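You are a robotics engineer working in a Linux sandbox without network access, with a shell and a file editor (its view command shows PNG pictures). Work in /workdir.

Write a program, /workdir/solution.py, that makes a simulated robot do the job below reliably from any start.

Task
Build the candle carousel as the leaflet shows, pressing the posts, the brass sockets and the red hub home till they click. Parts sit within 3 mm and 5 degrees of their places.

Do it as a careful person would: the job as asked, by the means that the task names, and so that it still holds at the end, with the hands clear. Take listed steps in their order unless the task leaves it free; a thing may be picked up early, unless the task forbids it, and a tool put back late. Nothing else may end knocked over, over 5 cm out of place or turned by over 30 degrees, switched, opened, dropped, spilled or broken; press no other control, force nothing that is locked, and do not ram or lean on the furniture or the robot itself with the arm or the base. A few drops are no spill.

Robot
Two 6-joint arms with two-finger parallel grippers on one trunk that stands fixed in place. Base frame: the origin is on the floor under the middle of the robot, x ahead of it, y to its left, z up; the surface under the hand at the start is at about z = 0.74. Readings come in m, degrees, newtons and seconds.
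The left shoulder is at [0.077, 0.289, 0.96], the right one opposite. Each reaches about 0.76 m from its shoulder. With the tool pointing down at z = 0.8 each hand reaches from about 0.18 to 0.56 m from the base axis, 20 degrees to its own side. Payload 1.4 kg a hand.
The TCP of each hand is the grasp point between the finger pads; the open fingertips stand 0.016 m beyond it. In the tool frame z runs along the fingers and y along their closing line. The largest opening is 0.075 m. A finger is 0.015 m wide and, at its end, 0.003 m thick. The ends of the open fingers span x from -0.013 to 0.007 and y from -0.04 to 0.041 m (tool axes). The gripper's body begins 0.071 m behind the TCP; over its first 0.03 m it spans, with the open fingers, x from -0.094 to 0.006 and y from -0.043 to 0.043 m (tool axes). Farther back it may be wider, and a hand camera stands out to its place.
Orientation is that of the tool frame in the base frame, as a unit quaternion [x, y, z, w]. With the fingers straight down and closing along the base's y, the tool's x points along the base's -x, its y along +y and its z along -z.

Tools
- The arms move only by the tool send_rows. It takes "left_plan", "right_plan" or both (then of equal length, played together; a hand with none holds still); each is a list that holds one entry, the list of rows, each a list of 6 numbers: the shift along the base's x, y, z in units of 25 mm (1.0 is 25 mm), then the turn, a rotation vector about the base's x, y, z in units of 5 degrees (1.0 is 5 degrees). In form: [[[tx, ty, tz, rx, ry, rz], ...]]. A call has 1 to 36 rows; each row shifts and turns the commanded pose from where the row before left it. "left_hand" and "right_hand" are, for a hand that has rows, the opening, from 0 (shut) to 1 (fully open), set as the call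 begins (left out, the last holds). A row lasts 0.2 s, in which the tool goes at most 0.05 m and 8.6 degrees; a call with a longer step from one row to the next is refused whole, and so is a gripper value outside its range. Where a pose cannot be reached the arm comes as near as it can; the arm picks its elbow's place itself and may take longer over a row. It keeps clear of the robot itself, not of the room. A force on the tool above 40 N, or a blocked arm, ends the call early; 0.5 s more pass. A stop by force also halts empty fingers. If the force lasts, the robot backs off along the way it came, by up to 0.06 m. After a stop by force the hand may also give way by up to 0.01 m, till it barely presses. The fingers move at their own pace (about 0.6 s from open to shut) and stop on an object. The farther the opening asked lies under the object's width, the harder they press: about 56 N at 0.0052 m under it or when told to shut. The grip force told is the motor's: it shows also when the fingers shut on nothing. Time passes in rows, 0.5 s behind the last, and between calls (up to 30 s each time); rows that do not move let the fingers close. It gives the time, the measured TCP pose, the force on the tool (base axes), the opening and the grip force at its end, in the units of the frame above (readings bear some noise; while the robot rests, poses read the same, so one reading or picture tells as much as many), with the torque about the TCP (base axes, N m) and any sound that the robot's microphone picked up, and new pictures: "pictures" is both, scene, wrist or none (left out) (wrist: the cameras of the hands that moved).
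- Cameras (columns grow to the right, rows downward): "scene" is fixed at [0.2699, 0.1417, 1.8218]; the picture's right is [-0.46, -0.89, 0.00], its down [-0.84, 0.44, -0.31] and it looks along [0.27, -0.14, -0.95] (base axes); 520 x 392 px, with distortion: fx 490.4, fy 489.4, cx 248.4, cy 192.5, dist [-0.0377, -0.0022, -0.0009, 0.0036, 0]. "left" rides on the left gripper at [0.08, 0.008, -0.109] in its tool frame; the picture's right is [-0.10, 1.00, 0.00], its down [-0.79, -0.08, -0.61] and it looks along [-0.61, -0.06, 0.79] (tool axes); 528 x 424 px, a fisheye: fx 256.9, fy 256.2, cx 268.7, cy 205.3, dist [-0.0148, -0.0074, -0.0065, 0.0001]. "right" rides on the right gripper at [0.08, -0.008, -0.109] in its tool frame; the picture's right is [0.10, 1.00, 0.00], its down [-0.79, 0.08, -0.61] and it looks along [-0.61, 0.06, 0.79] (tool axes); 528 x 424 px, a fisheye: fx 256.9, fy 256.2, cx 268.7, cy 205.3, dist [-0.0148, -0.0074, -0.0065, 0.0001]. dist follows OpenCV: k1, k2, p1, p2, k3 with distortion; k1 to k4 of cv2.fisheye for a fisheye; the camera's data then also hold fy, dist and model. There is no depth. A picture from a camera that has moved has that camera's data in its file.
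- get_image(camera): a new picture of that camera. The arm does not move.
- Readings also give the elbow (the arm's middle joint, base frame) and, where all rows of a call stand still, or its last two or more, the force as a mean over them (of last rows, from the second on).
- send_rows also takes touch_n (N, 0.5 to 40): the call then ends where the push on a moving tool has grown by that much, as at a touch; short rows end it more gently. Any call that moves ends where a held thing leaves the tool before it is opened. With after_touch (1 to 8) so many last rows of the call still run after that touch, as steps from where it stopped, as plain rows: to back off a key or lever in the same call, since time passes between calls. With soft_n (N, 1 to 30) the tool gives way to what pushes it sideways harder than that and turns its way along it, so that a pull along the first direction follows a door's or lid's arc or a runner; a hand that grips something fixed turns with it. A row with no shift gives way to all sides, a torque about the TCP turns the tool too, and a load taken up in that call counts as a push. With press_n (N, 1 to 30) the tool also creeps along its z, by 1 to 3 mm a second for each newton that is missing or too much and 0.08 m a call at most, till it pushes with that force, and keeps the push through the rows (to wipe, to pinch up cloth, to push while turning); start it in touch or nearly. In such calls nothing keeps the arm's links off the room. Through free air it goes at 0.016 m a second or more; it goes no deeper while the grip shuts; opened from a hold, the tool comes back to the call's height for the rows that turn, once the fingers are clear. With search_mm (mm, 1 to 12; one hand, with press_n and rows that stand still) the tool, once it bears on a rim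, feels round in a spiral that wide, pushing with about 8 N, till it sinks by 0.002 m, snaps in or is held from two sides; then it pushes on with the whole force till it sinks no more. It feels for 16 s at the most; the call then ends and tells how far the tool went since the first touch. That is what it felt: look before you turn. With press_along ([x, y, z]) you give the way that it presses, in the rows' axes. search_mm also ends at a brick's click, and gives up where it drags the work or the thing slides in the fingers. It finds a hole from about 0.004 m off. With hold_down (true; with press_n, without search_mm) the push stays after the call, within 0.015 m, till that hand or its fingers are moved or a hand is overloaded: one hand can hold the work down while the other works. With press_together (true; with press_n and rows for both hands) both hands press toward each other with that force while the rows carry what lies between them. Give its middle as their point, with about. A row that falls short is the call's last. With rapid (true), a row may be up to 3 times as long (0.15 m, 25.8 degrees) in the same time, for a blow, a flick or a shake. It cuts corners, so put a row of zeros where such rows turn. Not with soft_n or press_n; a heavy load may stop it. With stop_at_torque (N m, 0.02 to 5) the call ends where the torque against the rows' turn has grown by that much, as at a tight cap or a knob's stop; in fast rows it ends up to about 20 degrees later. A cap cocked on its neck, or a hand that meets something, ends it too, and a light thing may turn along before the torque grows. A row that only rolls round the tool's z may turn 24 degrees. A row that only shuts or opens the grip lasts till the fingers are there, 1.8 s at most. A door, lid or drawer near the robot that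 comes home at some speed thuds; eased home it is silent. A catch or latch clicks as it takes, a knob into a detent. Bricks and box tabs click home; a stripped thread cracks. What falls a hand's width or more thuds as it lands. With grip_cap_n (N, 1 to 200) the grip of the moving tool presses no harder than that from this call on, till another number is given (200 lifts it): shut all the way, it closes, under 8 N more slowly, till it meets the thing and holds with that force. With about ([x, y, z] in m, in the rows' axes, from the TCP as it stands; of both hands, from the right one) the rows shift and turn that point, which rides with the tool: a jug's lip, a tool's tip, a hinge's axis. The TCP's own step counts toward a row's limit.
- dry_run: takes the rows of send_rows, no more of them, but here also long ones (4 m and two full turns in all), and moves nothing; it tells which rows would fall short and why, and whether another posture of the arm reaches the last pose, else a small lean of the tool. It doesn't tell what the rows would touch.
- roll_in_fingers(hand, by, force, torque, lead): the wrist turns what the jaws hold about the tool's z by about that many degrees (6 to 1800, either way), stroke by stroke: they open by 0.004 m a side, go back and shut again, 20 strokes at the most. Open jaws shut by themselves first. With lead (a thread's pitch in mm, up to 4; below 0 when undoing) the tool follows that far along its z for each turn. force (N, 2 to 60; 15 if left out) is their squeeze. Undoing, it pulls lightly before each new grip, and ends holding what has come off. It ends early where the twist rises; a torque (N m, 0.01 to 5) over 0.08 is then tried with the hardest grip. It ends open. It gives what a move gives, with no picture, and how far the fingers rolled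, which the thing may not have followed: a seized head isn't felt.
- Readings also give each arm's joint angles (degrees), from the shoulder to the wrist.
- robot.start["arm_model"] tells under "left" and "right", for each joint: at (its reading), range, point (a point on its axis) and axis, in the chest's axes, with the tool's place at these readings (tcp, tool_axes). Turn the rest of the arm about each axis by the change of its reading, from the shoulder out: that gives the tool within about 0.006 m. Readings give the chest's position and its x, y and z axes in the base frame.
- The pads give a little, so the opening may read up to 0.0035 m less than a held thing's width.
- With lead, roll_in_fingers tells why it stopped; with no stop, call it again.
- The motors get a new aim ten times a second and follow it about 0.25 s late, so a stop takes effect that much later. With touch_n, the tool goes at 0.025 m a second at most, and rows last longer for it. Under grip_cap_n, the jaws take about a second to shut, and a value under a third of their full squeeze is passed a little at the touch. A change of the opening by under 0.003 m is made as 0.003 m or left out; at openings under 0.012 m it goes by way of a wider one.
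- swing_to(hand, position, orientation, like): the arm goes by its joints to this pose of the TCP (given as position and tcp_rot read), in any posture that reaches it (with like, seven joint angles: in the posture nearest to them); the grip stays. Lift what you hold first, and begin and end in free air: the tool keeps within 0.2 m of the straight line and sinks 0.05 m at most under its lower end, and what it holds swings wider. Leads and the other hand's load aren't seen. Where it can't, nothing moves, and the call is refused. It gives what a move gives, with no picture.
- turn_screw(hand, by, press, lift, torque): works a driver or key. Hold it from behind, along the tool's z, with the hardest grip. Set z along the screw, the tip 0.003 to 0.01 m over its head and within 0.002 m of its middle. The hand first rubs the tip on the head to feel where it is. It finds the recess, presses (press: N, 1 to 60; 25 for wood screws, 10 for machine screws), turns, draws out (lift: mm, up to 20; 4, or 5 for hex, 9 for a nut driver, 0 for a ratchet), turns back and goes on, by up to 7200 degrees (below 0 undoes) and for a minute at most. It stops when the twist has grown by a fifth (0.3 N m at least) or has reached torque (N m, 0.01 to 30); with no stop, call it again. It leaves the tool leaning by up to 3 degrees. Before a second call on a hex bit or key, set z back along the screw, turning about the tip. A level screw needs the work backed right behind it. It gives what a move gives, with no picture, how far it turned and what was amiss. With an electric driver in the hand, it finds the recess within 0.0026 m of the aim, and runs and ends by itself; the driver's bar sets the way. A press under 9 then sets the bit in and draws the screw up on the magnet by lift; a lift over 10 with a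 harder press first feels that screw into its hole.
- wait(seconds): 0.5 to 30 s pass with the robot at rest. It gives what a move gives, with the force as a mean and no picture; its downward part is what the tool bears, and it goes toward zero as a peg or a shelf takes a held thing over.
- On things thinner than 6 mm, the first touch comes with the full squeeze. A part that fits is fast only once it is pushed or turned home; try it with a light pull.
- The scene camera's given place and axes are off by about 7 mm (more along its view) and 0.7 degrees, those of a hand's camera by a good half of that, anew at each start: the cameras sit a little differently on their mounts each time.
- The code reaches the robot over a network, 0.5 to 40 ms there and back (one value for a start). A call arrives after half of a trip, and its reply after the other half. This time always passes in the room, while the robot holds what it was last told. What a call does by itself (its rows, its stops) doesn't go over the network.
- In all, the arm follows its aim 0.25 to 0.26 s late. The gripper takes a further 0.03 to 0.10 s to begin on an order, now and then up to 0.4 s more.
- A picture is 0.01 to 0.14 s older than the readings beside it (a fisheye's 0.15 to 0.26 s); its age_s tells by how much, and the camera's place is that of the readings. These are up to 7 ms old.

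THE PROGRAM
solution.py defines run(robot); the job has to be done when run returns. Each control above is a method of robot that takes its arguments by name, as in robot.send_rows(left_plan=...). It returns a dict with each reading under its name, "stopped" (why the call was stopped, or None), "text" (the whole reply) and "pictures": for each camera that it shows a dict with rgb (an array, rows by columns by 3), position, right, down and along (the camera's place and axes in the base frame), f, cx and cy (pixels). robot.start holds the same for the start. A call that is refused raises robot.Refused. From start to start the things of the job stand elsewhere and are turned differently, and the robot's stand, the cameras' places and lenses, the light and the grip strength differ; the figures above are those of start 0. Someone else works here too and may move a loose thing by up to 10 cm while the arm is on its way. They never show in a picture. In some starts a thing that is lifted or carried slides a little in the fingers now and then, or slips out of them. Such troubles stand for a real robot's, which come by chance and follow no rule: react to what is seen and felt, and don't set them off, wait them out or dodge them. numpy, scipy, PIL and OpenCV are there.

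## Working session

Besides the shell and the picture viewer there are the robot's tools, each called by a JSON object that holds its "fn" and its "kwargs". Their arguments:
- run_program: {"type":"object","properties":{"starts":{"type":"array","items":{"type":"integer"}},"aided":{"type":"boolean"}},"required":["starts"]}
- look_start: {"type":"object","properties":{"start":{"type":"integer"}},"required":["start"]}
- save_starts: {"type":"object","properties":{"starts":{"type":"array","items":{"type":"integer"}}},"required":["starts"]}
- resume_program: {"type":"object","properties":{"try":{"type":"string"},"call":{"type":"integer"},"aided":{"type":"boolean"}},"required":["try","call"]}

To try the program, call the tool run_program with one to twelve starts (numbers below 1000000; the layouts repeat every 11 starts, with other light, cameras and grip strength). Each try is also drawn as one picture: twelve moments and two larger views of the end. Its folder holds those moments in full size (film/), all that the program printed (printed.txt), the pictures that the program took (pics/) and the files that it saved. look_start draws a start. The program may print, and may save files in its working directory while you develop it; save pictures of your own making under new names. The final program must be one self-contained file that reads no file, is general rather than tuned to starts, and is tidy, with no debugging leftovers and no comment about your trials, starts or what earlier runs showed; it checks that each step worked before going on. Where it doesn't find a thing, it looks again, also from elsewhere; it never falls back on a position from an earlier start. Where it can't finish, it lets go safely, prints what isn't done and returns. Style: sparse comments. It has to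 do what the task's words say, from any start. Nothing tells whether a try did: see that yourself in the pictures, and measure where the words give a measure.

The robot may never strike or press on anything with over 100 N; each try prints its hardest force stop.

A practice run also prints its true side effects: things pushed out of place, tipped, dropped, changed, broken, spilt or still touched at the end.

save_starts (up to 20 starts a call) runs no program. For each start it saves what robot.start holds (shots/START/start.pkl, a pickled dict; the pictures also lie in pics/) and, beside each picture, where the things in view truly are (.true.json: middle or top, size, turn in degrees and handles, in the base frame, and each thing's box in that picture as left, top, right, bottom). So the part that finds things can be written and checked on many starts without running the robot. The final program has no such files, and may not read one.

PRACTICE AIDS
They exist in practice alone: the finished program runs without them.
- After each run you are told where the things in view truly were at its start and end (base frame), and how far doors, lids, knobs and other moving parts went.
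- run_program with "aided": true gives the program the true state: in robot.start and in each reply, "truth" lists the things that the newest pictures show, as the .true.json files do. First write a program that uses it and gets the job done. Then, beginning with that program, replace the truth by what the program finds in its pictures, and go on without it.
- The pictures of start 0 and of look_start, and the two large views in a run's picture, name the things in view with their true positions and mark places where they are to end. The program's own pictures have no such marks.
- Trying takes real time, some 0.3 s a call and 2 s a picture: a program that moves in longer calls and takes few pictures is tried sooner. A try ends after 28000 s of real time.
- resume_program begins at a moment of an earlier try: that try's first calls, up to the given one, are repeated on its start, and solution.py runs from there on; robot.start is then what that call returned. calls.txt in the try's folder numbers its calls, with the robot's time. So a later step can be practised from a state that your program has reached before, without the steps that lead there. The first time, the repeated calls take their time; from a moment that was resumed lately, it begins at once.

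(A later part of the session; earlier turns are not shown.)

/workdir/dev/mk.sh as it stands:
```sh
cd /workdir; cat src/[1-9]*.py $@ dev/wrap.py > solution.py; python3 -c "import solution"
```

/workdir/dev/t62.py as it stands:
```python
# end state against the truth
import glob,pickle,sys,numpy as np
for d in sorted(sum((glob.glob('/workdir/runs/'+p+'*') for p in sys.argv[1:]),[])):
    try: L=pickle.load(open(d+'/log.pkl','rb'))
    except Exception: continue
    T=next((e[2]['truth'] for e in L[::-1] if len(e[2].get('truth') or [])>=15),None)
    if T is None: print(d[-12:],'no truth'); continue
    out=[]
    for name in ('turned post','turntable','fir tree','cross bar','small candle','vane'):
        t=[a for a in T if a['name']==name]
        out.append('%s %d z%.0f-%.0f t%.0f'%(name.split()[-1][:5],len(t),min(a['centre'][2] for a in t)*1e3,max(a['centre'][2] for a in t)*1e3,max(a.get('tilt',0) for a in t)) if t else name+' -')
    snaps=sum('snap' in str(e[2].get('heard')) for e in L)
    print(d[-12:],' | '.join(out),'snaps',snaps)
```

View /workdir/runs/046_start121/film.png

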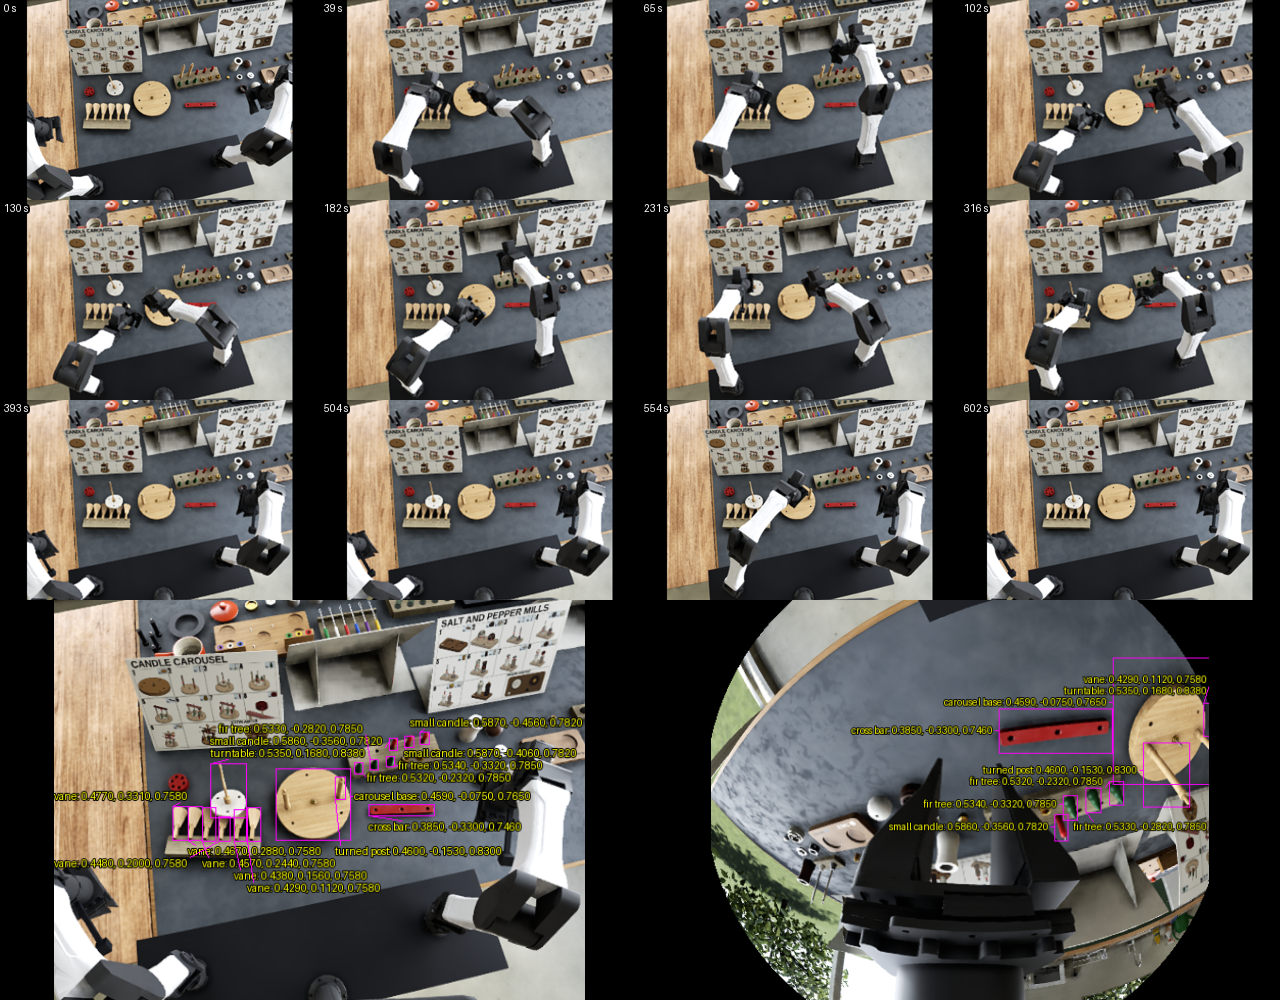

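```bash
cd /workdir; grep -E "INJECT|TROUBLE|discovered|FAILED" runs/046_start121/notes.txt | cut -c1-170 | head -20
```

```text
55 TROUBLE the base is not where it was insert look look
181 INJECT turntable [472.9 172.1 889.9] 0
181 TROUBLE injected drop swing follow _sd
191 discovered True 5.31 table [508.6 171.7 746.3] [0.37 -0.09 0.93]
198 discovered False 0 table [508.6 171.7 746.5] [0.37 -0.09 0.92]
201 discovered False 0 table [508.6 171.7 746.6] [0.37 -0.09 0.92]
206 discovered False 0 table [508.6 171.7 746.7] [0.37 -0.09 0.92]
210 discovered False 0 table [508.6 171.7 746.8] [0.37 -0.09 0.92]
214 discovered False 0 table [508.6 171.7 746.9] [0.37 -0.09 0.92]
218 discovered False 0 table [508.6 171.7 746.7] [0.37 -0.09 0.92]
222 discovered False 0 table [508.6 171.7 746.6] [0.37 -0.09 0.93]
226 discovered False 0 table [508.6 171.7 746.6] [0.37 -0.09 0.93]
226 TROUBLE the turntable cannot be found _fp fit_part seek
226 FAILED [2] the turntable cannot be found
```

```bash
cd /workdir; sed -n '/^4[4-9] /p;/^5[0-9] /p;/^6[0-5] /p' runs/046_start121/notes.txt | grep -v "  fit" | cut -c1-150 | head -40; echo; grep -E "^(19[1-8]) " runs/046_start121/notes.txt | cut -c1-190 | grep -v "find " | tail -42
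```

```text
45 width 0.0136
47 in hand [0.64 0.25 0.25 -0.06 -0.32 0.00] 0.772
47 aim [20.7] -0.613
47 outlook left 2.83 60
47 route 2 0 1
48 withdraw [24.1 -8.1 15.9]
50 carried 0.551 0.814
50 route 3 0 9
52 carried 0.298 0.742
54 carried 0.612 0.751
55 TROUBLE the base is not where it was insert look look
62 carried 0.242 0.734
62 route 2 0 1
64 carried 0.425 0.776
65 find hub [0.63 0.35 0.74] 0.354 [0.354]
65 find base [0.41 -0.11 0.74] 0.881 [0.881]
65 aim [20.7] -0.623
65 outlook left 3.59 60

191 route 2 0 1
193   fit left rack:0.82/64 vane:0.24/9 vane:0.25/64 vane:0.38/95 vane:0.48/82 vane:0.47/59 vane:0.37/58 s6.4
193   fit left rack:0.81/63 vane:0.00/7 vane:0.38/95 vane:0.51/84 vane:0.49/60 vane:0.40/57 s6.2
193   fit left rack:0.81/63 vane:0.11/7 vane:0.31/63 vane:0.44/96 vane:0.55/87 vane:0.57/63 vane:0.46/60 s10.7
193   fit left rack:0.79/64 vane:0.00/7 vane:0.27/61 vane:0.47/96 vane:0.63/82 vane:0.65/63 vane:0.52/59 s8.3
193   fit left rack:0.70/63 vane:0.01/2 vane:0.45/94 vane:0.65/82 vane:0.69/63 vane:0.54/58 s8.0
193   fit left rack:0.50/93 vane:0.43/95 vane:0.57/83 vane:0.66/63 vane:0.59/52 vane:0.28/35 vane:0.28/40 s7.5
193   fit left rack:0.46/90 vane:0.45/94 vane:0.59/82 vane:0.68/63 vane:0.65/50 s7.6
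193   fit left rack:0.69/76 vane:0.28/52 vane:0.44/92 vane:0.59/82 vane:0.69/62 vane:0.59/50 vane:0.36/48 s7.7
193   fit left rack:0.69/76 vane:0.44/93 vane:0.59/82 vane:0.69/62 vane:0.59/50 vane:0.36/47 s7.6
193   fit left hub:0.86/29 s3.0
193 outlook left 5.65 82
193 route 2 0 1
195   fit left base:0.45/29 post:0.84/12 s1.9
195   fit left base:0.44/30 post:0.83/14 s1.4
195   fit left tray:0.52/11 cand:0.88/10 cand:0.81/4 cand:0.91/2 tree:0.62/5 tree:0.41/5 tree:0.27/9 sock:0.20/0 sock:0.49/0 s1.3
195   fit left tray:0.53/11 cand:0.84/9 cand:0.77/2 cand:0.91/3 tree:0.62/4 tree:0.47/4 tree:0.28/8 sock:0.28/1 sock:0.32/1 sock:0.28/1 s0.6
195   fit left vane:0.13/5 vane:0.05/40 vane:0.11/53 vane:0.18/49 vane:0.29/53 vane:0.11/56 s3.0
195   fit left vane:0.29/9 vane:0.05/31 vane:0.21/54 vane:0.72/43 vane:0.56/52 vane:0.06/39 s4.1
195   fit left hub:0.89/163 s2.9
195 outlook left 3.99 120
195 route 3 0 5
198   fit left rack:0.57/22 vane:0.27/32 vane:0.09/44 vane:0.27/81 vane:0.32/67 vane:0.36/44 vane:0.21/41 s2.8
198   fit left rack:0.39/24 vane:0.05/19 vane:0.14/45 vane:0.30/81 vane:0.45/69 vane:0.37/42 vane:0.29/41 s4.4
198   fit left hub:0.79/78 s0.3
198 guess table [509.3 170.3 748.4] [0.40 -0.17 0.90] [0.69 0.21 0.12] [262.4 220.9 315.6]
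198 guess table [507.3 169.4 742.7] [0.20 0.09 0.97] [0.48 0.21 0.29] [238.3 184.8 265.1]
198 guess table [468.8 168.4 796.1] [0.94 -0.02 -0.33] [0.20 0.10 0.15] [120.5 200.8 188.6]
198 guess table [472.6 184.6 794.1] [0.70 -0.60 -0.39] [0.17 0.13 0.10] [104.1 212.9 217.8]
198 guess table [543.6 172.1 738.9] [-0.15 -0.06 0.99] [0.10 0.23 0.26] [295.5 217.3 256.8]
198 guess table [492.2 138.9 793.7] [0.27 0.92 -0.30] [0.21 0.12 0.12] [146.8 322.9 226.4]
198 guess table [500.4 136.3 739.0] [0.12 0.08 0.99] [0.27 0.21 0.06] [167.6 269.8 232.0]
198 guess table [506.7 170.1 744.1] [0.20 0.09 0.98] [0.50 0.24 0.30] [236.0 187.6 262.8]
198 guess table [508.5 171.7 753.6] [0.40 -0.16 0.90] [0.69 0.20 0.24] [267.7 258.6 346.4]
198 guess table [469.6 168.7 795.6] [0.96 -0.02 -0.29] [0.21 0.10 0.15] [123.2 201.8 191.6]
198 guess table [471.7 184.8 793.5] [0.67 -0.63 -0.40] [0.16 0.16 0.10] [88.7 220.0 214.5]
198 guess table [500.6 134.7 739.2] [0.13 0.09 0.99] [0.24 0.18 0.07] [160.8 268.5 231.5]
198 guess table [540.8 172.5 737.1] [-0.11 -0.07 0.99] [0.11 0.25 0.25] [292.6 215.2 260.1]
198 guess table [491.8 139.6 793.9] [0.27 0.91 -0.30] [0.21 0.12 0.13] [147.6 320.3 226.5]
198 discovered False 0 table [508.6 171.7 746.5] [0.37 -0.09 0.92]
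198 outlook left 0.345 61
198 route 2 0 1
```

```bash
cd /workdir/dev; sh mk.sh; rm -rf /tmp/src_046; cp -r ../src /tmp/src_046
```

```text
(no output)
```

{"fn": "run_program", "kwargs": {"starts": [209,123,124,125,126,127,128,129,130,131,132,133], "aided": true}}

```text
start 209: the program ran to its end; ended at 1805 s after 1121 calls; force stops 0; side effects: none; picture: runs/047_start209/film.png
truly, at the start (base frame, m): carousel base middle [0.484, -0.053, 0.765], turned -90.0 degrees; turntable middle [0.603, 0.161, 0.825], turned -97.0 degrees; fir tree middle [0.532, -0.232, 0.785], turned 1.0 degrees; small candle middle [0.586, -0.356, 0.782], turned 1.0 degrees; fir tree middle [0.533, -0.282, 0.785], turned 1.0 degrees; small candle middle [0.587, -0.406, 0.782], turned 1.0 degrees; fir tree middle [0.533, -0.332, 0.785], turned 1.0 degrees; small candle middle [0.587, -0.456, 0.782], turned 1.0 degrees; cross bar middle [0.385, -0.33, 0.746], turned -100.0 degrees; vane middle [0.473, 0.332, 0.766], turned -12.0 degrees; vane middle [0.463, 0.288, 0.766], turned -12.0 degrees; vane middle [0.453, 0.244, 0.766], turned -12.0 degrees; vane middle [0.444, 0.2, 0.766], turned -12.0 degrees; vane middle [0.434, 0.156, 0.766], turned -12.0 degrees; vane middle [0.424, 0.112, 0.766], turned -12.0 degrees; turned post middle [0.584, -0.256, 0.828], turned 1.0 degrees
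truly, at the end (base frame, m): carousel base middle [0.461, -0.068, 0.765], turned -91.0 degrees; turntable middle [0.461, -0.068, 0.853], turned 17.0 degrees; fir tree middle [0.472, -0.103, 0.802], turned 58.0 degrees; fir tree middle [0.425, -0.059, 0.802], turned 29.0 degrees; small candle middle [0.411, 0.007, 0.804], turned 44.0 degrees; fir tree middle [0.487, -0.041, 0.802], turned -32.0 degrees; small candle middle [0.408, -0.141, 0.804], turned 31.0 degrees; cross bar middle [0.462, -0.068, 0.9], turned -91.0 degrees; vane middle [0.507, -0.117, 0.947], turned -47.0 degrees; vane middle [0.527, -0.052, 0.947], turned 13.0 degrees; vane middle [0.481, -0.003, 0.947], turned 73.0 degrees; vane middle [0.415, -0.018, 0.947], turned 133.0 degrees; vane middle [0.396, -0.083, 0.947], turned -167.0 degrees; vane middle [0.442, -0.132, 0.947], turned -107.0 degrees; turned post middle [0.46, -0.146, 0.83], turned 18.0 degrees; turned post middle [0.463, 0.01, 0.83], turned 40.0 degrees
The carousel is built.
cpu 328 calls 1121

start 123: the program ran to its end; ended at 1817 s after 1109 calls; force stops 0; side effects: none; picture: runs/047_start123/film.png
truly, at the start (base frame, m): carousel base middle [0.538, -0.04, 0.765], turned -89.0 degrees; turntable middle [0.623, 0.176, 0.825], turned -100.0 degrees; fir tree middle [0.526, -0.251, 0.785], turned 7.0 degrees; small candle middle [0.592, -0.369, 0.782], turned 7.0 degrees; fir tree middle [0.532, -0.301, 0.785], turned 7.0 degrees; small candle middle [0.598, -0.419, 0.782], turned 7.0 degrees; fir tree middle [0.538, -0.35, 0.785], turned 7.0 degrees; small candle middle [0.604, -0.468, 0.782], turned 7.0 degrees; cross bar middle [0.367, -0.28, 0.746], turned -116.0 degrees; vane middle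 [0.446, 0.362, 0.766], turned -6.0 degrees; vane middle [0.441, 0.318, 0.766], turned -6.0 degrees; vane middle [0.436, 0.273, 0.766], turned -6.0 degrees; vane middle [0.431, 0.228, 0.766], turned -6.0 degrees; vane middle [0.426, 0.183, 0.766], turned -6.0 degrees; vane middle [0.422, 0.139, 0.766], turned -6.0 degrees; turned post middle [0.58, -0.27, 0.828], turned 7.0 degrees
truly, at the end (base frame, m): carousel base middle [0.457, -0.037, 0.765], turned -94.0 degrees; turntable middle [0.457, -0.037, 0.853], turned 145.0 degrees; fir tree middle [0.478, -0.007, 0.802], turned -112.0 degrees; small candle middle [0.546, -0.044, 0.804], turned 82.0 degrees; fir tree middle [0.473, -0.071, 0.802], turned -158.0 degrees; small candle middle [0.411, 0.041, 0.804], turned 63.0 degrees; fir tree middle [0.42, -0.034, 0.802], turned -39.0 degrees; small candle middle [0.399, -0.107, 0.804], turned 54.0 degrees; cross bar middle [0.457, -0.037, 0.9], turned -94.0 degrees; vane middle [0.501, -0.088, 0.947], turned -49.0 degrees; vane middle [0.523, -0.024, 0.947], turned 11.0 degrees; vane middle [0.478, 0.026, 0.947], turned 71.0 degrees; vane middle [0.412, 0.013, 0.947], turned 131.0 degrees; vane middle [0.391, -0.05, 0.947], turned -169.0 degrees; vane middle [0.435, -0.101, 0.947], turned -109.0 degrees; turned post middle [0.451, -0.115, 0.83], turned 30.0 degrees
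The carousel is built.
cpu 359 calls 1109

start 124: the program ran to its end; ended at 1898 s after 1106 calls; force stops 0; side effects: none; picture: runs/047_start124/film.png
truly, at the start (base frame, m): carousel base middle [0.492, -0.046, 0.765], turned -89.0 degrees; turntable middle [0.554, 0.153, 0.825], turned -82.0 degrees; fir tree middle [0.549, -0.215, 0.785], turned -10.0 degrees; small candle middle [0.579, -0.347, 0.782], turned -10.0 degrees; fir tree middle [0.541, -0.264, 0.785], turned -10.0 degrees; small candle middle [0.571, -0.396, 0.782], turned -10.0 degrees; fir tree middle [0.532, -0.313, 0.785], turned -10.0 degrees; small candle middle [0.563, -0.445, 0.782], turned -10.0 degrees; cross bar middle [0.396, -0.309, 0.746], turned -99.0 degrees; vane middle [0.421, 0.394, 0.766], turned -6.0 degrees; vane middle [0.416, 0.349, 0.766], turned -6.0 degrees; vane middle [0.411, 0.304, 0.766], turned -6.0 degrees; vane middle [0.406, 0.26, 0.766], turned -6.0 degrees; vane middle [0.401, 0.215, 0.766], turned -6.0 degrees; vane middle [0.396, 0.17, 0.766], turned -6.0 degrees; turned post middle [0.596, -0.248, 0.828], turned -10.0 degrees
truly, at the end (base frame, m): carousel base middle [0.458, -0.032, 0.765], turned -93.0 degrees; turntable middle [0.458, -0.032, 0.853], turned 22.0 degrees; fir tree middle [0.472, -0.066, 0.802], turned 81.0 degrees; small candle middle [0.548, -0.036, 0.804], turned 74.0 degrees; fir tree middle [0.422, -0.026, 0.802], turned 31.0 degrees; small candle middle [0.41, 0.044, 0.804], turned 36.0 degrees; fir tree middle [0.482, -0.003, 0.802], turned -55.0 degrees; small candle middle [0.403, -0.103, 0.804], turned 26.0 degrees; cross bar middle [0.459, -0.032, 0.9], turned -93.0 degrees; vane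 middle [0.504, -0.081, 0.947], turned -47.0 degrees; vane middle [0.524, -0.017, 0.947], turned 13.0 degrees; vane middle [0.478, 0.032, 0.947], turned 73.0 degrees; vane middle [0.413, 0.018, 0.947], turned 133.0 degrees; vane middle [0.393, -0.047, 0.947], turned -167.0 degrees; vane middle [0.438, -0.096, 0.947], turned -107.0 degrees; turned post middle [0.455, -0.11, 0.83], turned 11.0 degrees
The carousel is built.
cpu 423 calls 1106

start 125: the program ran to its end; ended at 1833 s after 1118 calls; force stops 0; side effects: none; picture: runs/047_start125/film.png
truly, at the start (base frame, m): carousel base middle [0.471, -0.027, 0.765], turned -90.0 degrees; turntable middle [0.576, 0.164, 0.825], turned -87.0 degrees; fir tree middle [0.565, -0.228, 0.785], turned 0.0 degrees; small candle middle [0.618, -0.352, 0.782], turned 0.0 degrees; fir tree middle [0.565, -0.278, 0.785], turned 0.0 degrees; small candle middle [0.618, -0.402, 0.782], turned 0.0 degrees; fir tree middle [0.566, -0.328, 0.785], turned 0.0 degrees; small candle middle [0.618, -0.452, 0.782], turned 0.0 degrees; cross bar middle [0.402, -0.26, 0.746], turned -110.0 degrees; vane middle [0.397, 0.414, 0.766], turned 5.0 degrees; vane middle [0.401, 0.369, 0.766], turned 5.0 degrees; vane middle [0.405, 0.324, 0.766], turned 5.0 degrees; vane middle [0.408, 0.279, 0.766], turned 5.0 degrees; vane middle [0.412, 0.235, 0.766], turned 5.0 degrees; vane middle [0.416, 0.19, 0.766], turned 5.0 degrees; turned post middle [0.617, -0.252, 0.828], turned 0.0 degrees
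truly, at the end (base frame, m): carousel base middle [0.47, -0.019, 0.765], turned -89.0 degrees; turntable middle [0.47, -0.02, 0.853], turned 13.0 degrees; fir tree middle [0.478, -0.056, 0.802], turned 91.0 degrees; small candle middle [0.56, -0.018, 0.804], turned 85.0 degrees; fir tree middle [0.434, -0.009, 0.802], turned 26.0 degrees; small candle middle [0.418, 0.054, 0.804], turned 45.0 degrees; fir tree middle [0.497, 0.006, 0.802], turned -50.0 degrees; small candle middle [0.419, -0.094, 0.803], turned 46.0 degrees; cross bar middle [0.47, -0.019, 0.9], turned -89.0 degrees; vane middle [0.516, -0.068, 0.947], turned -47.0 degrees; vane middle [0.535, -0.004, 0.947], turned 13.0 degrees; vane middle [0.489, 0.045, 0.947], turned 73.0 degrees; vane middle [0.423, 0.029, 0.947], turned 133.0 degrees; vane middle [0.404, -0.035, 0.947], turned -167.0 degrees; vane middle [0.451, -0.084, 0.947], turned -107.0 degrees; turned post middle [0.47, -0.097, 0.83], turned 21.0 degrees
The carousel is built.
cpu 375 calls 1118

start 126: the program ran to its end; ended at 1720 s after 1045 calls; force stops 0; side effects: none; picture: runs/047_start126/film.png
truly, at the start (base frame, m): carousel base middle [0.499, -0.036, 0.765], turned -95.0 degrees; turntable middle [0.577, 0.193, 0.825], turned -90.0 degrees; fir tree middle [0.539, -0.228, 0.785], turned 2.0 degrees; small candle middle [0.595, -0.351, 0.782], turned 2.0 degrees; fir tree middle [0.541, -0.278, 0.785], turned 2.0 degrees; small candle middle [0.597, -0.401, 0.782], turned 2.0 degrees; fir tree middle [0.542, -0.328, 0.785], turned 2.0 degrees; small candle middle [0.598, -0.451, 0.782], turned 2.0 degrees; cross bar middle [0.397, -0.307, 0.746], turned -71.0 degrees; vane middle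 [0.455, 0.365, 0.766], turned -28.0 degrees; vane middle [0.434, 0.326, 0.766], turned -28.0 degrees; vane middle [0.413, 0.286, 0.766], turned -28.0 degrees; vane middle [0.392, 0.246, 0.766], turned -28.0 degrees; vane middle [0.371, 0.206, 0.766], turned -28.0 degrees; vane middle [0.349, 0.167, 0.766], turned -28.0 degrees; turned post middle [0.592, -0.251, 0.828], turned 2.0 degrees
truly, at the end (base frame, m): carousel base middle [0.47, -0.015, 0.765], turned -97.0 degrees; turntable middle [0.47, -0.015, 0.853], turned 2.0 degrees; fir tree middle [0.471, -0.052, 0.802], turned 73.0 degrees; small candle middle [0.559, -0.025, 0.804], turned 76.0 degrees; fir tree middle [0.437, 0.003, 0.802], turned -10.0 degrees; small candle middle [0.427, 0.065, 0.804], turned 49.0 degrees; fir tree middle [0.501, 0.005, 0.802], turned -61.0 degrees; small candle middle [0.41, -0.082, 0.804], turned 40.0 degrees; cross bar middle [0.47, -0.015, 0.9], turned 83.0 degrees; vane middle [0.518, -0.061, 0.947], turned -44.0 degrees; vane middle [0.534, 0.004, 0.947], turned 16.0 degrees; vane middle [0.486, 0.051, 0.947], turned 76.0 degrees; vane middle [0.421, 0.032, 0.947], turned 136.0 degrees; vane middle [0.405, -0.034, 0.947], turned -164.0 degrees; vane middle [0.454, -0.08, 0.947], turned -104.0 degrees; turned post middle [0.46, -0.092, 0.83], turned 24.0 degrees
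The carousel is built.
cpu 326 calls 1045

start 127: the program ran to its end; ended at 1856 s after 1118 calls; force stops 0; side effects: none; picture: runs/047_start127/film.png
truly, at the start (base frame, m): carousel base middle [0.464, -0.04, 0.765], turned -84.0 degrees; turntable middle [0.586, 0.194, 0.825], turned -92.0 degrees; fir tree middle [0.517, -0.234, 0.785], turned 8.0 degrees; small candle middle [0.585, -0.351, 0.782], turned 8.0 degrees; fir tree middle [0.523, -0.284, 0.785], turned 8.0 degrees; small candle middle [0.592, -0.401, 0.782], turned 8.0 degrees; fir tree middle [0.53, -0.333, 0.785], turned 8.0 degrees; small candle middle [0.598, -0.45, 0.782], turned 8.0 degrees; cross bar middle [0.397, -0.315, 0.746], turned -78.0 degrees; vane middle [0.388, 0.38, 0.766], turned 6.0 degrees; vane middle [0.393, 0.336, 0.766], turned 6.0 degrees; vane middle [0.398, 0.291, 0.766], turned 6.0 degrees; vane middle [0.403, 0.246, 0.766], turned 6.0 degrees; vane middle [0.409, 0.201, 0.766], turned 6.0 degrees; vane middle [0.414, 0.157, 0.766], turned 6.0 degrees; turned post middle [0.571, -0.252, 0.828], turned 8.0 degrees
truly, at the end (base frame, m): carousel base middle [0.448, 0.002, 0.765], turned -80.0 degrees; turntable middle [0.448, 0.002, 0.853], turned 32.0 degrees; fir tree middle [0.468, -0.029, 0.802], turned 99.0 degrees; small candle middle [0.537, 0.018, 0.804], turned 107.0 degrees; fir tree middle [0.411, 0.001, 0.802], turned 67.0 degrees; small candle middle [0.384, 0.065, 0.804], turned 65.0 degrees; fir tree middle [0.466, 0.035, 0.802], turned -30.0 degrees; small candle middle [0.409, -0.079, 0.804], turned 55.0 degrees; cross bar middle [0.448, 0.002, 0.9], turned 100.0 degrees; vane middle [0.494, -0.047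, 0.947], turned -47.0 degrees; vane middle [0.514, 0.018, 0.947], turned 13.0 degrees; vane middle [0.467, 0.067, 0.947], turned 73.0 degrees; vane middle [0.402, 0.051, 0.947], turned 133.0 degrees; vane middle [0.383, -0.013, 0.947], turned -167.0 degrees; vane middle [0.429, -0.062, 0.947], turned -107.0 degrees; turned post middle [0.461, -0.075, 0.83], turned 32.0 degrees
The carousel is built.
cpu 350 calls 1118

start 128: the program ran to its end; ended at 1718 s after 1073 calls; force stops 0; side effects: none; picture: runs/047_start128/film.png
truly, at the start (base frame, m): carousel base middle [0.493, -0.041, 0.765], turned -95.0 degrees; turntable middle [0.595, 0.155, 0.825], turned -90.0 degrees; fir tree middle [0.559, -0.237, 0.785], turned -9.0 degrees; small candle middle [0.592, -0.369, 0.782], turned -9.0 degrees; fir tree middle [0.551, -0.287, 0.785], turned -9.0 degrees; small candle middle [0.584, -0.418, 0.782], turned -9.0 degrees; fir tree middle [0.544, -0.336, 0.785], turned -9.0 degrees; small candle middle [0.577, -0.468, 0.782], turned -9.0 degrees; cross bar middle [0.365, -0.303, 0.746], turned -75.0 degrees; vane middle [0.481, 0.386, 0.766], turned -6.0 degrees; vane middle [0.477, 0.341, 0.766], turned -6.0 degrees; vane middle [0.472, 0.297, 0.766], turned -6.0 degrees; vane middle [0.468, 0.252, 0.766], turned -6.0 degrees; vane middle [0.463, 0.207, 0.766], turned -6.0 degrees; vane middle [0.458, 0.162, 0.766], turned -6.0 degrees; turned post middle [0.606, -0.27, 0.828], turned -9.0 degrees
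truly, at the end (base frame, m): carousel base middle [0.465, -0.025, 0.765], turned -97.0 degrees; turntable middle [0.465, -0.025, 0.853], turned 37.0 degrees; fir tree middle [0.487, -0.055, 0.802], turned 102.0 degrees; small candle middle [0.554, -0.036, 0.804], turned 67.0 degrees; fir tree middle [0.428, -0.03, 0.802], turned 49.0 degrees; small candle middle [0.422, 0.054, 0.804], turned 39.0 degrees; fir tree middle [0.479, 0.009, 0.802], turned -35.0 degrees; small candle middle [0.405, -0.092, 0.804], turned 31.0 degrees; cross bar middle [0.465, -0.025, 0.9], turned 83.0 degrees; vane middle [0.513, -0.072, 0.947], turned -44.0 degrees; vane middle [0.53, -0.007, 0.947], turned 16.0 degrees; vane middle [0.482, 0.04, 0.947], turned 76.0 degrees; vane middle [0.417, 0.022, 0.947], turned 136.0 degrees; vane middle [0.4, -0.043, 0.947], turned -164.0 degrees; vane middle [0.448, -0.09, 0.947], turned -104.0 degrees; turned post middle [0.455, -0.103, 0.83], turned 15.0 degrees
The carousel is built.
cpu 329 calls 1073

start 129: the program ran to its end; ended at 1861 s after 1185 calls; force stops 0; side effects: none; picture: runs/047_start129/film.png
truly, at the start (base frame, m): carousel base middle [0.53, -0.028, 0.765], turned -91.0 degrees; turntable middle [0.554, 0.179, 0.825], turned -92.0 degrees; fir tree middle [0.505, -0.203, 0.785], turned 7.0 degrees; small candle middle [0.571, -0.321, 0.782], turned 7.0 degrees; fir tree middle [0.511, -0.253, 0.785], turned 7.0 degrees; small candle middle [0.577, -0.37, 0.782], turned 7.0 degrees; fir tree middle [0.517, -0.302, 0.785], turned 7.0 degrees; small candle middle [0.583, -0.42, 0.782], turned 7.0 degrees; cross bar middle [0.395, -0.323, 0.746], turned -90.0 degrees; vane middle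 [0.362, 0.387, 0.766], turned 10.0 degrees; vane middle [0.37, 0.342, 0.766], turned 10.0 degrees; vane middle [0.378, 0.298, 0.766], turned 10.0 degrees; vane middle [0.385, 0.254, 0.766], turned 10.0 degrees; vane middle [0.393, 0.209, 0.766], turned 10.0 degrees; vane middle [0.401, 0.165, 0.766], turned 10.0 degrees; turned post middle [0.56, -0.222, 0.828], turned 7.0 degrees
truly, at the end (base frame, m): carousel base middle [0.47, -0.023, 0.765], turned -105.0 degrees; turntable middle [0.471, -0.023, 0.853], turned -17.0 degrees; fir tree middle [0.46, -0.058, 0.802], turned 22.0 degrees; small candle middle [0.557, -0.046, 0.804], turned 73.0 degrees; fir tree middle [0.445, 0.004, 0.802], turned 10.0 degrees; small candle middle [0.439, 0.061, 0.804], turned 49.0 degrees; fir tree middle [0.507, -0.014, 0.802], turned -72.0 degrees; small candle middle [0.402, -0.081, 0.804], turned 33.0 degrees; cross bar middle [0.471, -0.023, 0.9], turned -105.0 degrees; vane middle [0.516, -0.073, 0.947], turned -48.0 degrees; vane middle [0.536, -0.008, 0.947], turned 12.0 degrees; vane middle [0.491, 0.041, 0.947], turned 72.0 degrees; vane middle [0.425, 0.027, 0.947], turned 132.0 degrees; vane middle [0.405, -0.037, 0.947], turned -168.0 degrees; vane middle [0.45, -0.087, 0.947], turned -108.0 degrees; turned post middle [0.451, -0.098, 0.83], turned 25.0 degrees
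The carousel is built.
cpu 328 calls 1185

start 130: the program ran to its end; ended at 1864 s after 1156 calls; force stops 0; side effects: none; picture: runs/047_start130/film.png
truly, at the start (base frame, m): carousel base middle [0.529, -0.039, 0.765], turned -96.0 degrees; turntable middle [0.543, 0.188, 0.825], turned -84.0 degrees; fir tree middle [0.541, -0.223, 0.785], turned 8.0 degrees; small candle middle [0.611, -0.339, 0.782], turned 8.0 degrees; fir tree middle [0.548, -0.272, 0.785], turned 8.0 degrees; small candle middle [0.618, -0.388, 0.782], turned 8.0 degrees; fir tree middle [0.556, -0.322, 0.785], turned 8.0 degrees; small candle middle [0.625, -0.438, 0.782], turned 8.0 degrees; cross bar middle [0.426, -0.305, 0.746], turned -106.0 degrees; vane middle [0.423, 0.361, 0.766], turned -28.0 degrees; vane middle [0.403, 0.321, 0.766], turned -28.0 degrees; vane middle [0.382, 0.281, 0.766], turned -28.0 degrees; vane middle [0.361, 0.241, 0.766], turned -28.0 degrees; vane middle [0.34, 0.201, 0.766], turned -28.0 degrees; vane middle [0.319, 0.161, 0.766], turned -28.0 degrees; turned post middle [0.596, -0.24, 0.828], turned 8.0 degrees
truly, at the end (base frame, m): carousel base middle [0.467, -0.019, 0.765], turned -101.0 degrees; turntable middle [0.467, -0.019, 0.853], turned 33.0 degrees; fir tree middle [0.487, -0.05, 0.802], turned 118.0 degrees; small candle middle [0.555, -0.036, 0.804], turned 80.0 degrees; fir tree middle [0.429, -0.021, 0.802], turned 40.0 degrees; small candle middle [0.429, 0.064, 0.804], turned 50.0 degrees; fir tree middle [0.484, 0.014, 0.802], turned -26.0 degrees; small candle middle [0.402, -0.082, 0.804], turned 35.0 degrees; cross bar middle [0.467, -0.019, 0.9], turned -101.0 degrees; vane middle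 [0.513, -0.068, 0.947], turned -46.0 degrees; vane middle [0.532, -0.003, 0.947], turned 14.0 degrees; vane middle [0.485, 0.046, 0.947], turned 74.0 degrees; vane middle [0.42, 0.029, 0.947], turned 134.0 degrees; vane middle [0.448, -0.084, 0.947], turned -106.0 degrees; vane middle [0.401, -0.035, 0.947], turned -166.0 degrees; turned post middle [0.452, -0.096, 0.83], turned 30.0 degrees
The carousel is built.
cpu 337 calls 1156

start 131: the program ran to its end; ended at 1783 s after 1092 calls; force stops 0; side effects: none; picture: runs/047_start131/film.png
truly, at the start (base frame, m): carousel base middle [0.496, -0.037, 0.765], turned -92.0 degrees; turntable middle [0.556, 0.167, 0.825], turned -80.0 degrees; fir tree middle [0.574, -0.217, 0.785], turned -8.0 degrees; small candle middle [0.607, -0.349, 0.782], turned -8.0 degrees; fir tree middle [0.567, -0.267, 0.785], turned -8.0 degrees; small candle middle [0.6, -0.398, 0.782], turned -8.0 degrees; fir tree middle [0.56, -0.316, 0.785], turned -8.0 degrees; small candle middle [0.593, -0.447, 0.782], turned -8.0 degrees; cross bar middle [0.43, -0.317, 0.746], turned -67.0 degrees; vane middle [0.405, 0.347, 0.766], turned -3.0 degrees; vane middle [0.402, 0.302, 0.766], turned -3.0 degrees; vane middle [0.4, 0.257, 0.766], turned -3.0 degrees; vane middle [0.398, 0.212, 0.766], turned -3.0 degrees; vane middle [0.395, 0.167, 0.766], turned -3.0 degrees; vane middle [0.393, 0.122, 0.766], turned -3.0 degrees; turned post middle [0.622, -0.25, 0.828], turned -8.0 degrees
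truly, at the end (base frame, m): carousel base middle [0.472, -0.051, 0.765], turned -92.0 degrees; turntable middle [0.472, -0.051, 0.853], turned 3.0 degrees; fir tree middle [0.473, -0.088, 0.802], turned 82.0 degrees; fir tree middle [0.438, -0.034, 0.802], turned -28.0 degrees; small candle middle [0.423, 0.026, 0.804], turned 35.0 degrees; fir tree middle [0.503, -0.031, 0.802], turned -66.0 degrees; small candle middle [0.417, -0.122, 0.804], turned 35.0 degrees; cross bar middle [0.472, -0.051, 0.9], turned 88.0 degrees; vane middle [0.518, -0.099, 0.947], turned -47.0 degrees; vane middle [0.537, -0.035, 0.947], turned 13.0 degrees; vane middle [0.491, 0.014, 0.947], turned 73.0 degrees; vane middle [0.425, -0.002, 0.947], turned 133.0 degrees; vane middle [0.406, -0.066, 0.947], turned -167.0 degrees; vane middle [0.453, -0.115, 0.947], turned -107.0 degrees; turned post middle [0.468, -0.129, 0.83], turned 10.0 degrees; turned post middle [0.475, 0.027, 0.83], turned 30.0 degrees
The carousel is built.
cpu 330 calls 1092

start 132: the program ran to its end; ended at 1723 s after 1068 calls; force stops 0; side effects: none; picture: runs/047_start132/film.png
truly, at the start (base frame, m): carousel base middle [0.484, -0.053, 0.765], turned -90.0 degrees; turntable middle [0.603, 0.161, 0.825], turned -97.0 degrees; fir tree middle [0.532, -0.232, 0.785], turned 1.0 degrees; small candle middle [0.586, -0.356, 0.782], turned 1.0 degrees; fir tree middle [0.533, -0.282, 0.785], turned 1.0 degrees; small candle middle [0.587, -0.406, 0.782], turned 1.0 degrees; fir tree middle [0.533, -0.332, 0.785], turned 1.0 degrees; small candle middle [0.587, -0.456, 0.782], turned 1.0 degrees; cross bar middle [0.385, -0.33, 0.746], turned -100.0 degrees; vane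 middle [0.473, 0.332, 0.766], turned -12.0 degrees; vane middle [0.463, 0.288, 0.766], turned -12.0 degrees; vane middle [0.453, 0.244, 0.766], turned -12.0 degrees; vane middle [0.444, 0.2, 0.766], turned -12.0 degrees; vane middle [0.434, 0.156, 0.766], turned -12.0 degrees; vane middle [0.424, 0.112, 0.766], turned -12.0 degrees; turned post middle [0.584, -0.256, 0.828], turned 1.0 degrees
truly, at the end (base frame, m): carousel base middle [0.458, -0.068, 0.765], turned -92.0 degrees; turntable middle [0.458, -0.068, 0.853], turned 12.0 degrees; fir tree middle [0.465, -0.105, 0.802], turned 54.0 degrees; fir tree middle [0.422, -0.057, 0.802], turned 24.0 degrees; small candle middle [0.409, 0.007, 0.804], turned 34.0 degrees; fir tree middle [0.485, -0.044, 0.802], turned -50.0 degrees; small candle middle [0.404, -0.141, 0.804], turned 32.0 degrees; cross bar middle [0.458, -0.069, 0.9], turned -92.0 degrees; vane middle [0.501, -0.12, 0.947], turned -50.0 degrees; vane middle [0.524, -0.057, 0.947], turned 10.0 degrees; vane middle [0.481, -0.005, 0.947], turned 70.0 degrees; vane middle [0.415, -0.017, 0.947], turned 130.0 degrees; vane middle [0.392, -0.08, 0.947], turned -170.0 degrees; vane middle [0.435, -0.132, 0.947], turned -110.0 degrees; turned post middle [0.455, -0.146, 0.83], turned 18.0 degrees; turned post middle [0.46, 0.009, 0.83], turned 39.0 degrees
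The carousel is built.
cpu 318 calls 1068

start 133: the program ran to its end; ended at 1917 s after 1107 calls; force stops 0; side effects: none; picture: runs/047_start133/film.png
truly, at the start (base frame, m): carousel base middle [0.502, -0.034, 0.765], turned -93.0 degrees; turntable middle [0.562, 0.169, 0.825], turned -93.0 degrees; fir tree middle [0.571, -0.233, 0.785], turned -7.0 degrees; small candle middle [0.608, -0.363, 0.782], turned -7.0 degrees; fir tree middle [0.566, -0.282, 0.785], turned -7.0 degrees; small candle middle [0.603, -0.413, 0.782], turned -7.0 degrees; fir tree middle [0.56, -0.332, 0.785], turned -7.0 degrees; small candle middle [0.597, -0.462, 0.782], turned -7.0 degrees; cross bar middle [0.384, -0.299, 0.746], turned -80.0 degrees; vane middle [0.37, 0.376, 0.766], turned 16.0 degrees; vane middle [0.383, 0.332, 0.766], turned 16.0 degrees; vane middle [0.395, 0.289, 0.766], turned 16.0 degrees; vane middle [0.408, 0.246, 0.766], turned 16.0 degrees; vane middle [0.42, 0.203, 0.766], turned 16.0 degrees; vane middle [0.433, 0.16, 0.766], turned 16.0 degrees; turned post middle [0.62, -0.264, 0.828], turned -7.0 degrees
truly, at the end (base frame, m): carousel base middle [0.463, -0.018, 0.765], turned -95.0 degrees; turntable middle [0.463, -0.018, 0.853], turned 37.0 degrees; fir tree middle [0.485, -0.048, 0.802], turned 75.0 degrees; small candle middle [0.553, -0.026, 0.804], turned 78.0 degrees; fir tree middle [0.426, -0.022, 0.802], turned 23.0 degrees; small candle middle [0.419, 0.061, 0.804], turned 40.0 degrees; fir tree middle [0.478, 0.016, 0.802], turned -29.0 degrees; small candle middle [0.405, -0.086, 0.804], turned 43.0 degrees; cross bar middle [0.464, -0.018, 0.9], turned 85.0 degrees; vane middle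 [0.51, -0.067, 0.947], turned -46.0 degrees; vane middle [0.529, -0.002, 0.947], turned 14.0 degrees; vane middle [0.482, 0.047, 0.947], turned 74.0 degrees; vane middle [0.417, 0.031, 0.947], turned 134.0 degrees; vane middle [0.398, -0.034, 0.947], turned -166.0 degrees; vane middle [0.444, -0.082, 0.947], turned -106.0 degrees; turned post middle [0.456, -0.095, 0.83], turned 18.0 degrees
The carousel is built.
cpu 428 calls 1107
```

```bash
cd /workdir/dev; OMP_NUM_THREADS=1 python3 t62.py 047 2>&1 | cut -c1-200; cd ..; for d in runs/047_*; do echo "== $d $(grep -c carried $d/notes.txt) carried; over 5mm: $(awk '$2=="carried" && $3>5 {printf "%s:%s/%s ", $1,$3,$4}' $d/notes.txt)"; grep -E "TROUBLE" $d/notes.txt | cut -c1-130; done
```

```text
047_start123 post 1 z830-830 t0 | turnt 1 z853-853 t0 | tree 3 z802-802 t0 | bar 1 z900-900 t0 | candl 3 z804-804 t1 | vane 6 z947-947 t2 snaps 6
047_start124 post 1 z830-830 t0 | turnt 1 z853-853 t0 | tree 3 z802-802 t0 | bar 1 z900-900 t0 | candl 3 z804-804 t1 | vane 6 z947-947 t2 snaps 6
047_start125 post 1 z830-830 t0 | turnt 1 z853-853 t0 | tree 3 z802-802 t0 | bar 1 z900-900 t0 | candl 3 z803-804 t1 | vane 6 z947-947 t2 snaps 6
047_start126 post 1 z830-830 t0 | turnt 1 z853-853 t0 | tree 3 z802-802 t0 | bar 1 z900-900 t0 | candl 3 z804-804 t0 | vane 6 z947-947 t2 snaps 6
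047_start127 post 1 z830-830 t0 | turnt 1 z853-853 t0 | tree 3 z802-802 t0 | bar 1 z900-900 t0 | candl 3 z804-804 t1 | vane 6 z947-947 t2 snaps 6
047_start128 post 1 z830-830 t0 | turnt 1 z853-853 t0 | tree 3 z802-802 t0 | bar 1 z900-900 t0 | candl 3 z804-804 t1 | vane 6 z947-947 t2 snaps 6
047_start129 post 1 z830-830 t0 | turnt 1 z853-853 t0 | tree 3 z802-802 t0 | bar 1 z900-900 t0 | candl 3 z804-804 t1 | vane 6 z947-947 t2 snaps 6
047_start130 post 1 z830-830 t0 | turnt 1 z853-853 t0 | tree 3 z802-802 t0 | bar 1 z900-900 t0 | candl 3 z804-804 t0 | vane 6 z947-947 t2 snaps 6
047_start131 post 1 z830-830 t0 | turnt 1 z853-853 t0 | tree 3 z802-802 t0 | bar 1 z900-900 t0 | candl 3 z804-804 t1 | vane 6 z947-947 t2 snaps 6
047_start132 post 1 z830-830 t0 | turnt 1 z853-853 t0 | tree 3 z802-802 t0 | bar 1 z900-900 t0 | candl 3 z804-804 t1 | vane 6 z947-947 t2 snaps 6
047_start133 post 1 z830-830 t0 | turnt 1 z853-853 t0 | tree 3 z802-802 t0 | bar 1 z900-900 t0 | candl 3 z804-804 t0 | vane 6 z947-947 t2 snaps 6
047_start209 post 2 z830-830 t0 | turnt 1 z853-853 t0 | tree 3 z802-802 t0 | bar 1 z900-900 t0 | candl 2 z804-804 t1 | vane 6 z947-947 t2 snaps 6
== runs/047_start123 65 carried; over 5mm: 
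17 TROUBLE the base has moved drag grasp look
== runs/047_start124 63 carried; over 5mm: 716:5.27/0.794 
383 TROUBLE stopped in row 8 (right hand): the held thing left the tool; the commanded pose is now the measured one follow _sd sen
== runs/047_start125 62 carried; over 5mm: 
== runs/047_start126 61 carried; over 5mm: 1018:5.12/0.825 
== runs/047_start127 65 carried; over 5mm: 
693 TROUBLE stopped in row 7 (left hand): the held thing left the tool; the commanded pose is now the measured one follow _sd send
== runs/047_start128 61 carried; over 5mm: 
== runs/047_start129 63 carried; over 5mm: 
== runs/047_start130 65 carried; over 5mm: 
== runs/047_start131 63 carried; over 5mm: 
== runs/047_start132 65 carried; over 5mm: 
== runs/047_start133 63 carried; over 5mm: 
== runs/047_start209 63 carried; over 5mm: 159:5.88/0.827 161:7.31/0.822 163:7.76/0.829 
```

```bash
cd /workdir/dev; cat final.py; python3 final.py /workdir/solution.py; cd ..; wc solution.py; grep -nE "note\(|self\.last|\bU\b|open\(|pickle|truth|import " solution.py; awk 'length>120' solution.py | wc -l; python3 -m pyflakes solution.py 2>&1 | head; sed -n 1,60p solution.py
```

```text
import glob,re,ast,sys
s=''.join(open(f).read() for f in sorted(glob.glob('/workdir/src/[1-9]*.py')))
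s=s.replace('def note(*words):\n    pass\n\n\n','')
s='\n'.join(l for l in s.split('\n') if not re.match(r'\s*(note\(|U = |self\.last = )',l))
s=re.sub(r'\n{4,}','\n\n\n',s).rstrip('\n')+'\n'
open(sys.argv[1],'w').write(s)
t=ast.parse(s)
names={n.id for n in ast.walk(t) if isinstance(n,ast.Name) and isinstance(n.ctx,ast.Load)}|{n.attr for n in ast.walk(t) if isinstance(n,ast.Attribute) and isinstance(n.ctx,ast.Load)}
for n in ast.walk(t):
    if isinstance(n,(ast.FunctionDef,ast.ClassDef)) and n.name not in names and not n.name.startswith('__'): print('unused def',n.name)
    if isinstance(n,ast.Name) and isinstance(n.ctx,ast.Store) and n.id not in names and n.id!='_': print('unused name',n.id,n.lineno)
    if isinstance(n,ast.Attribute) and isinstance(n.ctx,ast.Store) and n.attr not in names: print('unused attr',n.attr,n.lineno)
    if isinstance(n,(ast.Import,ast.ImportFrom)):
        for a in n.names:
            if (a.asname or a.name) not in names: print('unused import',a.name)
    if isinstance(n,ast.FunctionDef):
        loads={m.id for m in ast.walk(n) if isinstance(m,ast.Name) and isinstance(m.ctx,ast.Load)}
        for m in ast.walk(n):
            if isinstance(m,ast.Name) and isinstance(m.ctx,ast.Store) and m.id not in loads and m.id!='_': print('unused local',n.name,m.id,m.lineno)
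        for a in n.args.args:
            if a.arg not in loads and a.arg!='self': print('unused arg',n.name,a.arg)
print(len(s.split('\n')),'lines; longest',max(map(len,s.split('\n'))), 'over 130:',[i+1 for i,l in enumerate(s.split('\n')) if len(l)>130])
unused def run
2385 lines; longest 120 over 130: []
  2384  15427 125129 solution.py
6:import re
7:from contextlib import contextmanager, suppress
8:from itertools import product
10:import cv2
11:import numpy as np
12:from scipy.sparse.csgraph import dijkstra
13:from scipy.spatial import ConvexHull
14:from scipy.spatial.transform import Rotation
0
python3.13: No module named pyflakes
"""Builds the candle carousel.

A Kalman filter holds the arms' errors, the cameras' mounts and the pose of every part; it is
updated by matching the parts' outlines to the pictures. One arm works while the other watches.
"""
import re
from contextlib import contextmanager, suppress
from itertools import product

import cv2
import numpy as np
from scipy.sparse.csgraph import dijkstra
from scipy.spatial import ConvexHull
from scipy.spatial.transform import Rotation

MM = 0.001
DEG = np.pi / 180
TABLE = 0.74
UP = np.array([0.0, 0.0, 1.0])
RANDOM = np.random.default_rng(0)
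norm = np.linalg.norm


# ---------------------------------------------------------------- poses

def pose(position=(0, 0, 0), turn=(0, 0, 0)):
    T = np.zeros(np.shape(turn)[:-1] + (4, 4))
    T[..., :3, :3] = Rotation.from_rotvec(turn).as_matrix()
    T[..., :3, 3], T[..., 3, 3] = position, 1
    return T


def place(x=0.0, y=0.0, z=0.0, yaw=0.0):
    """A pose from millimetres and degrees."""
    return pose(np.array([x, y, z]) * MM, UP * yaw * DEG)


DOWN = pose(turn=(0, np.pi, 0))


def inverse(T):
    return np.linalg.inv(T)


def apply(T, points):
    return points @ np.swapaxes(T[..., :3, :3], -1, -2) + (T[..., None, :3, 3] if T.ndim > 2 else T[:3, 3])


def shifted(T, shift):
    T = T.copy()
    T[..., :3, 3] += shift
    return T


def turn_between(A, B):
    """The rotation vector, in base axes, that takes pose A to pose B."""
    return Rotation.from_matrix(B[..., :3, :3] @ np.swapaxes(A[..., :3, :3], -1, -2)).as_rotvec()


def adjoint(T):
```

```bash
cd /workdir; for s in 124:383 127:693; do r=${s%:*}; c=${s#*:}; echo == $r; awk -v a=$((c-8)) -v b=$((c+110)) '$1>=a && $1<=b' runs/047_start$r/notes.txt | grep -E "STEP|TROUBLE|discovered|turn over|placed|plan |carried|width" | cut -c1-130 | head -24; done; grep -n "#" solution.py | cut -c1-150
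```

```text
== 124
382 width 0.0188
383 TROUBLE stopped in row 8 (right hand): the held thing left the tool; the commanded pose is now the measured one follow _sd sen
394 discovered True 2.66 tray [525.7 -362.9 760.2] [-0.01 -0.01 1.00]
403 discovered True 8.35 tray [524.6 -363.1 759.8] [-0.00 -0.02 1.00]
403 plan socket 9 9.53 8.67
415 width 0.0191
421 carried 0.692 0.83
423 carried 1.03 0.813
425 carried 1.46 0.854
450 placed socket [0.10 -0.22 0.56 0.55 -0.77 0.00] 0.801 [549.3 -37.5 763.1]
450 STEP 8 socket cpu 262 wall 1508
450 plan socket 17 11.4 9.67
463 width 0.0191
468 carried 0.417 0.739
470 carried 1.4 0.688
472 carried 1.59 0.793
474 carried 1.45 0.774
== 127
686 width 0.057
692 carried 0.0393 0.878
693 TROUBLE stopped in row 7 (left hand): the held thing left the tool; the commanded pose is now the measured one follow _sd send
703 discovered True 8.41 table [526.8 280.9 739.2] [-0.01 -0.01 1.00]
709 discovered True 16.9 table [526.0 281.2 739.6] [0.00 -0.01 1.00]
709 plan hub 2 8.89 20.8
719 width 0.057
722 carried 0.133 0.882
724 carried 0.672 0.848
726 carried 0.303 0.848
746 placed hub [0.10 -0.38 -0.06 0.30 -0.05 -0.45] 0.861 [451.1 0.1 921.3]
746 STEP 14 vane cpu 271 wall 2004
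746 plan vane 4 12.5 13
760 width 0.0087
768 carried 0.973 0.874
770 carried 1.91 0.855
772 carried 2.4 0.87
24:# ---------------------------------------------------------------- poses
85:# ---------------------------------------------------------------- solids
223:# ---------------------------------------------------------------- the kit, in mm
270:# Slices of a finger: z, x of its far edge, y of its inner and outer face.
288:# ---------------------------------------------------------------- what is known
537:# ---------------------------------------------------------------- seeing
712:            # Blur and shading swell and shift each outline by a fraction of a pixel.
869:# ---------------------------------------------------------------- moving
914:    # The lead that a sliding joint's command needs: when bare, for each N m of load, and against gravity.
1241:# ---------------------------------------------------------------- the bench
1269:# Things are sought here first (x and y ranges in m, turns in degrees), and then all over the table.
1378:            # The working camera has just seen the thing, so it is rather the watching arm that is off.
1396:        # The holding hand's own camera sees a part far better than the others do.
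1610:# ---------------------------------------------------------------- taking and fitting
1613:# Once these stick in their holes they are not drawn out again, as they would lift the turntable along.
1647:    # -------------------------------------------------------- planning
1663:                # A stretched arm cannot be moved finely.
1667:                # The command of a hard push lies far beyond the tool.
1702:        # The camera has to see the part from the side.
1713:    # -------------------------------------------------------- taking
1747:        # The pads centre the part and square it to themselves.
1785:    # -------------------------------------------------------- fitting
1902:            # A part that has slid to the fingertips would be squeezed out by a push; it is gripped anew in its hole.
1931:        # The cameras tell the height of a part's middle better than that of its end.
1946:    # -------------------------------------------------------- turning the work to the hands
2071:# ---------------------------------------------------------------- the job
2106:    # -------------------------------------------------------- finding a fallen part
2178:    # -------------------------------------------------------- laying a part down
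2254:    # -------------------------------------------------------- one step
2301:                # Another part of the kind goes first, which frees a place to move this one to.
```

```bash
cd /workdir; cp solution.py /tmp/final_v1.py; md5sum solution.py; ls runs | sed 's/.*start//' | sort -n | uniq | tr '\n' ' ' | tail -c 400
```

```text
140398115a622d45a34a894c90d77b07  solution.py
0 1 2 3 4 5 6 7 8 13 28 31 32 33 34 35 36 37 38 39 40 41 42 43 44 45 46 47 48 49 50 51 52 53 54 55 56 57 58 59 60 61 63 64 65 66 67 68 69 70 71 72 73 74 75 76 77 78 79 80 81 82 83 84 85 86 87 88 89 90 91 92 93 94 95 96 100 101 102 103 104 105 106 107 108 109 110 111 112 113 114 115 116 117 118 119 120 121 122 123 124 125 126 127 128 129 130 131 132 133 203 206 209 216 218 239 273 285 288 294 297 
```

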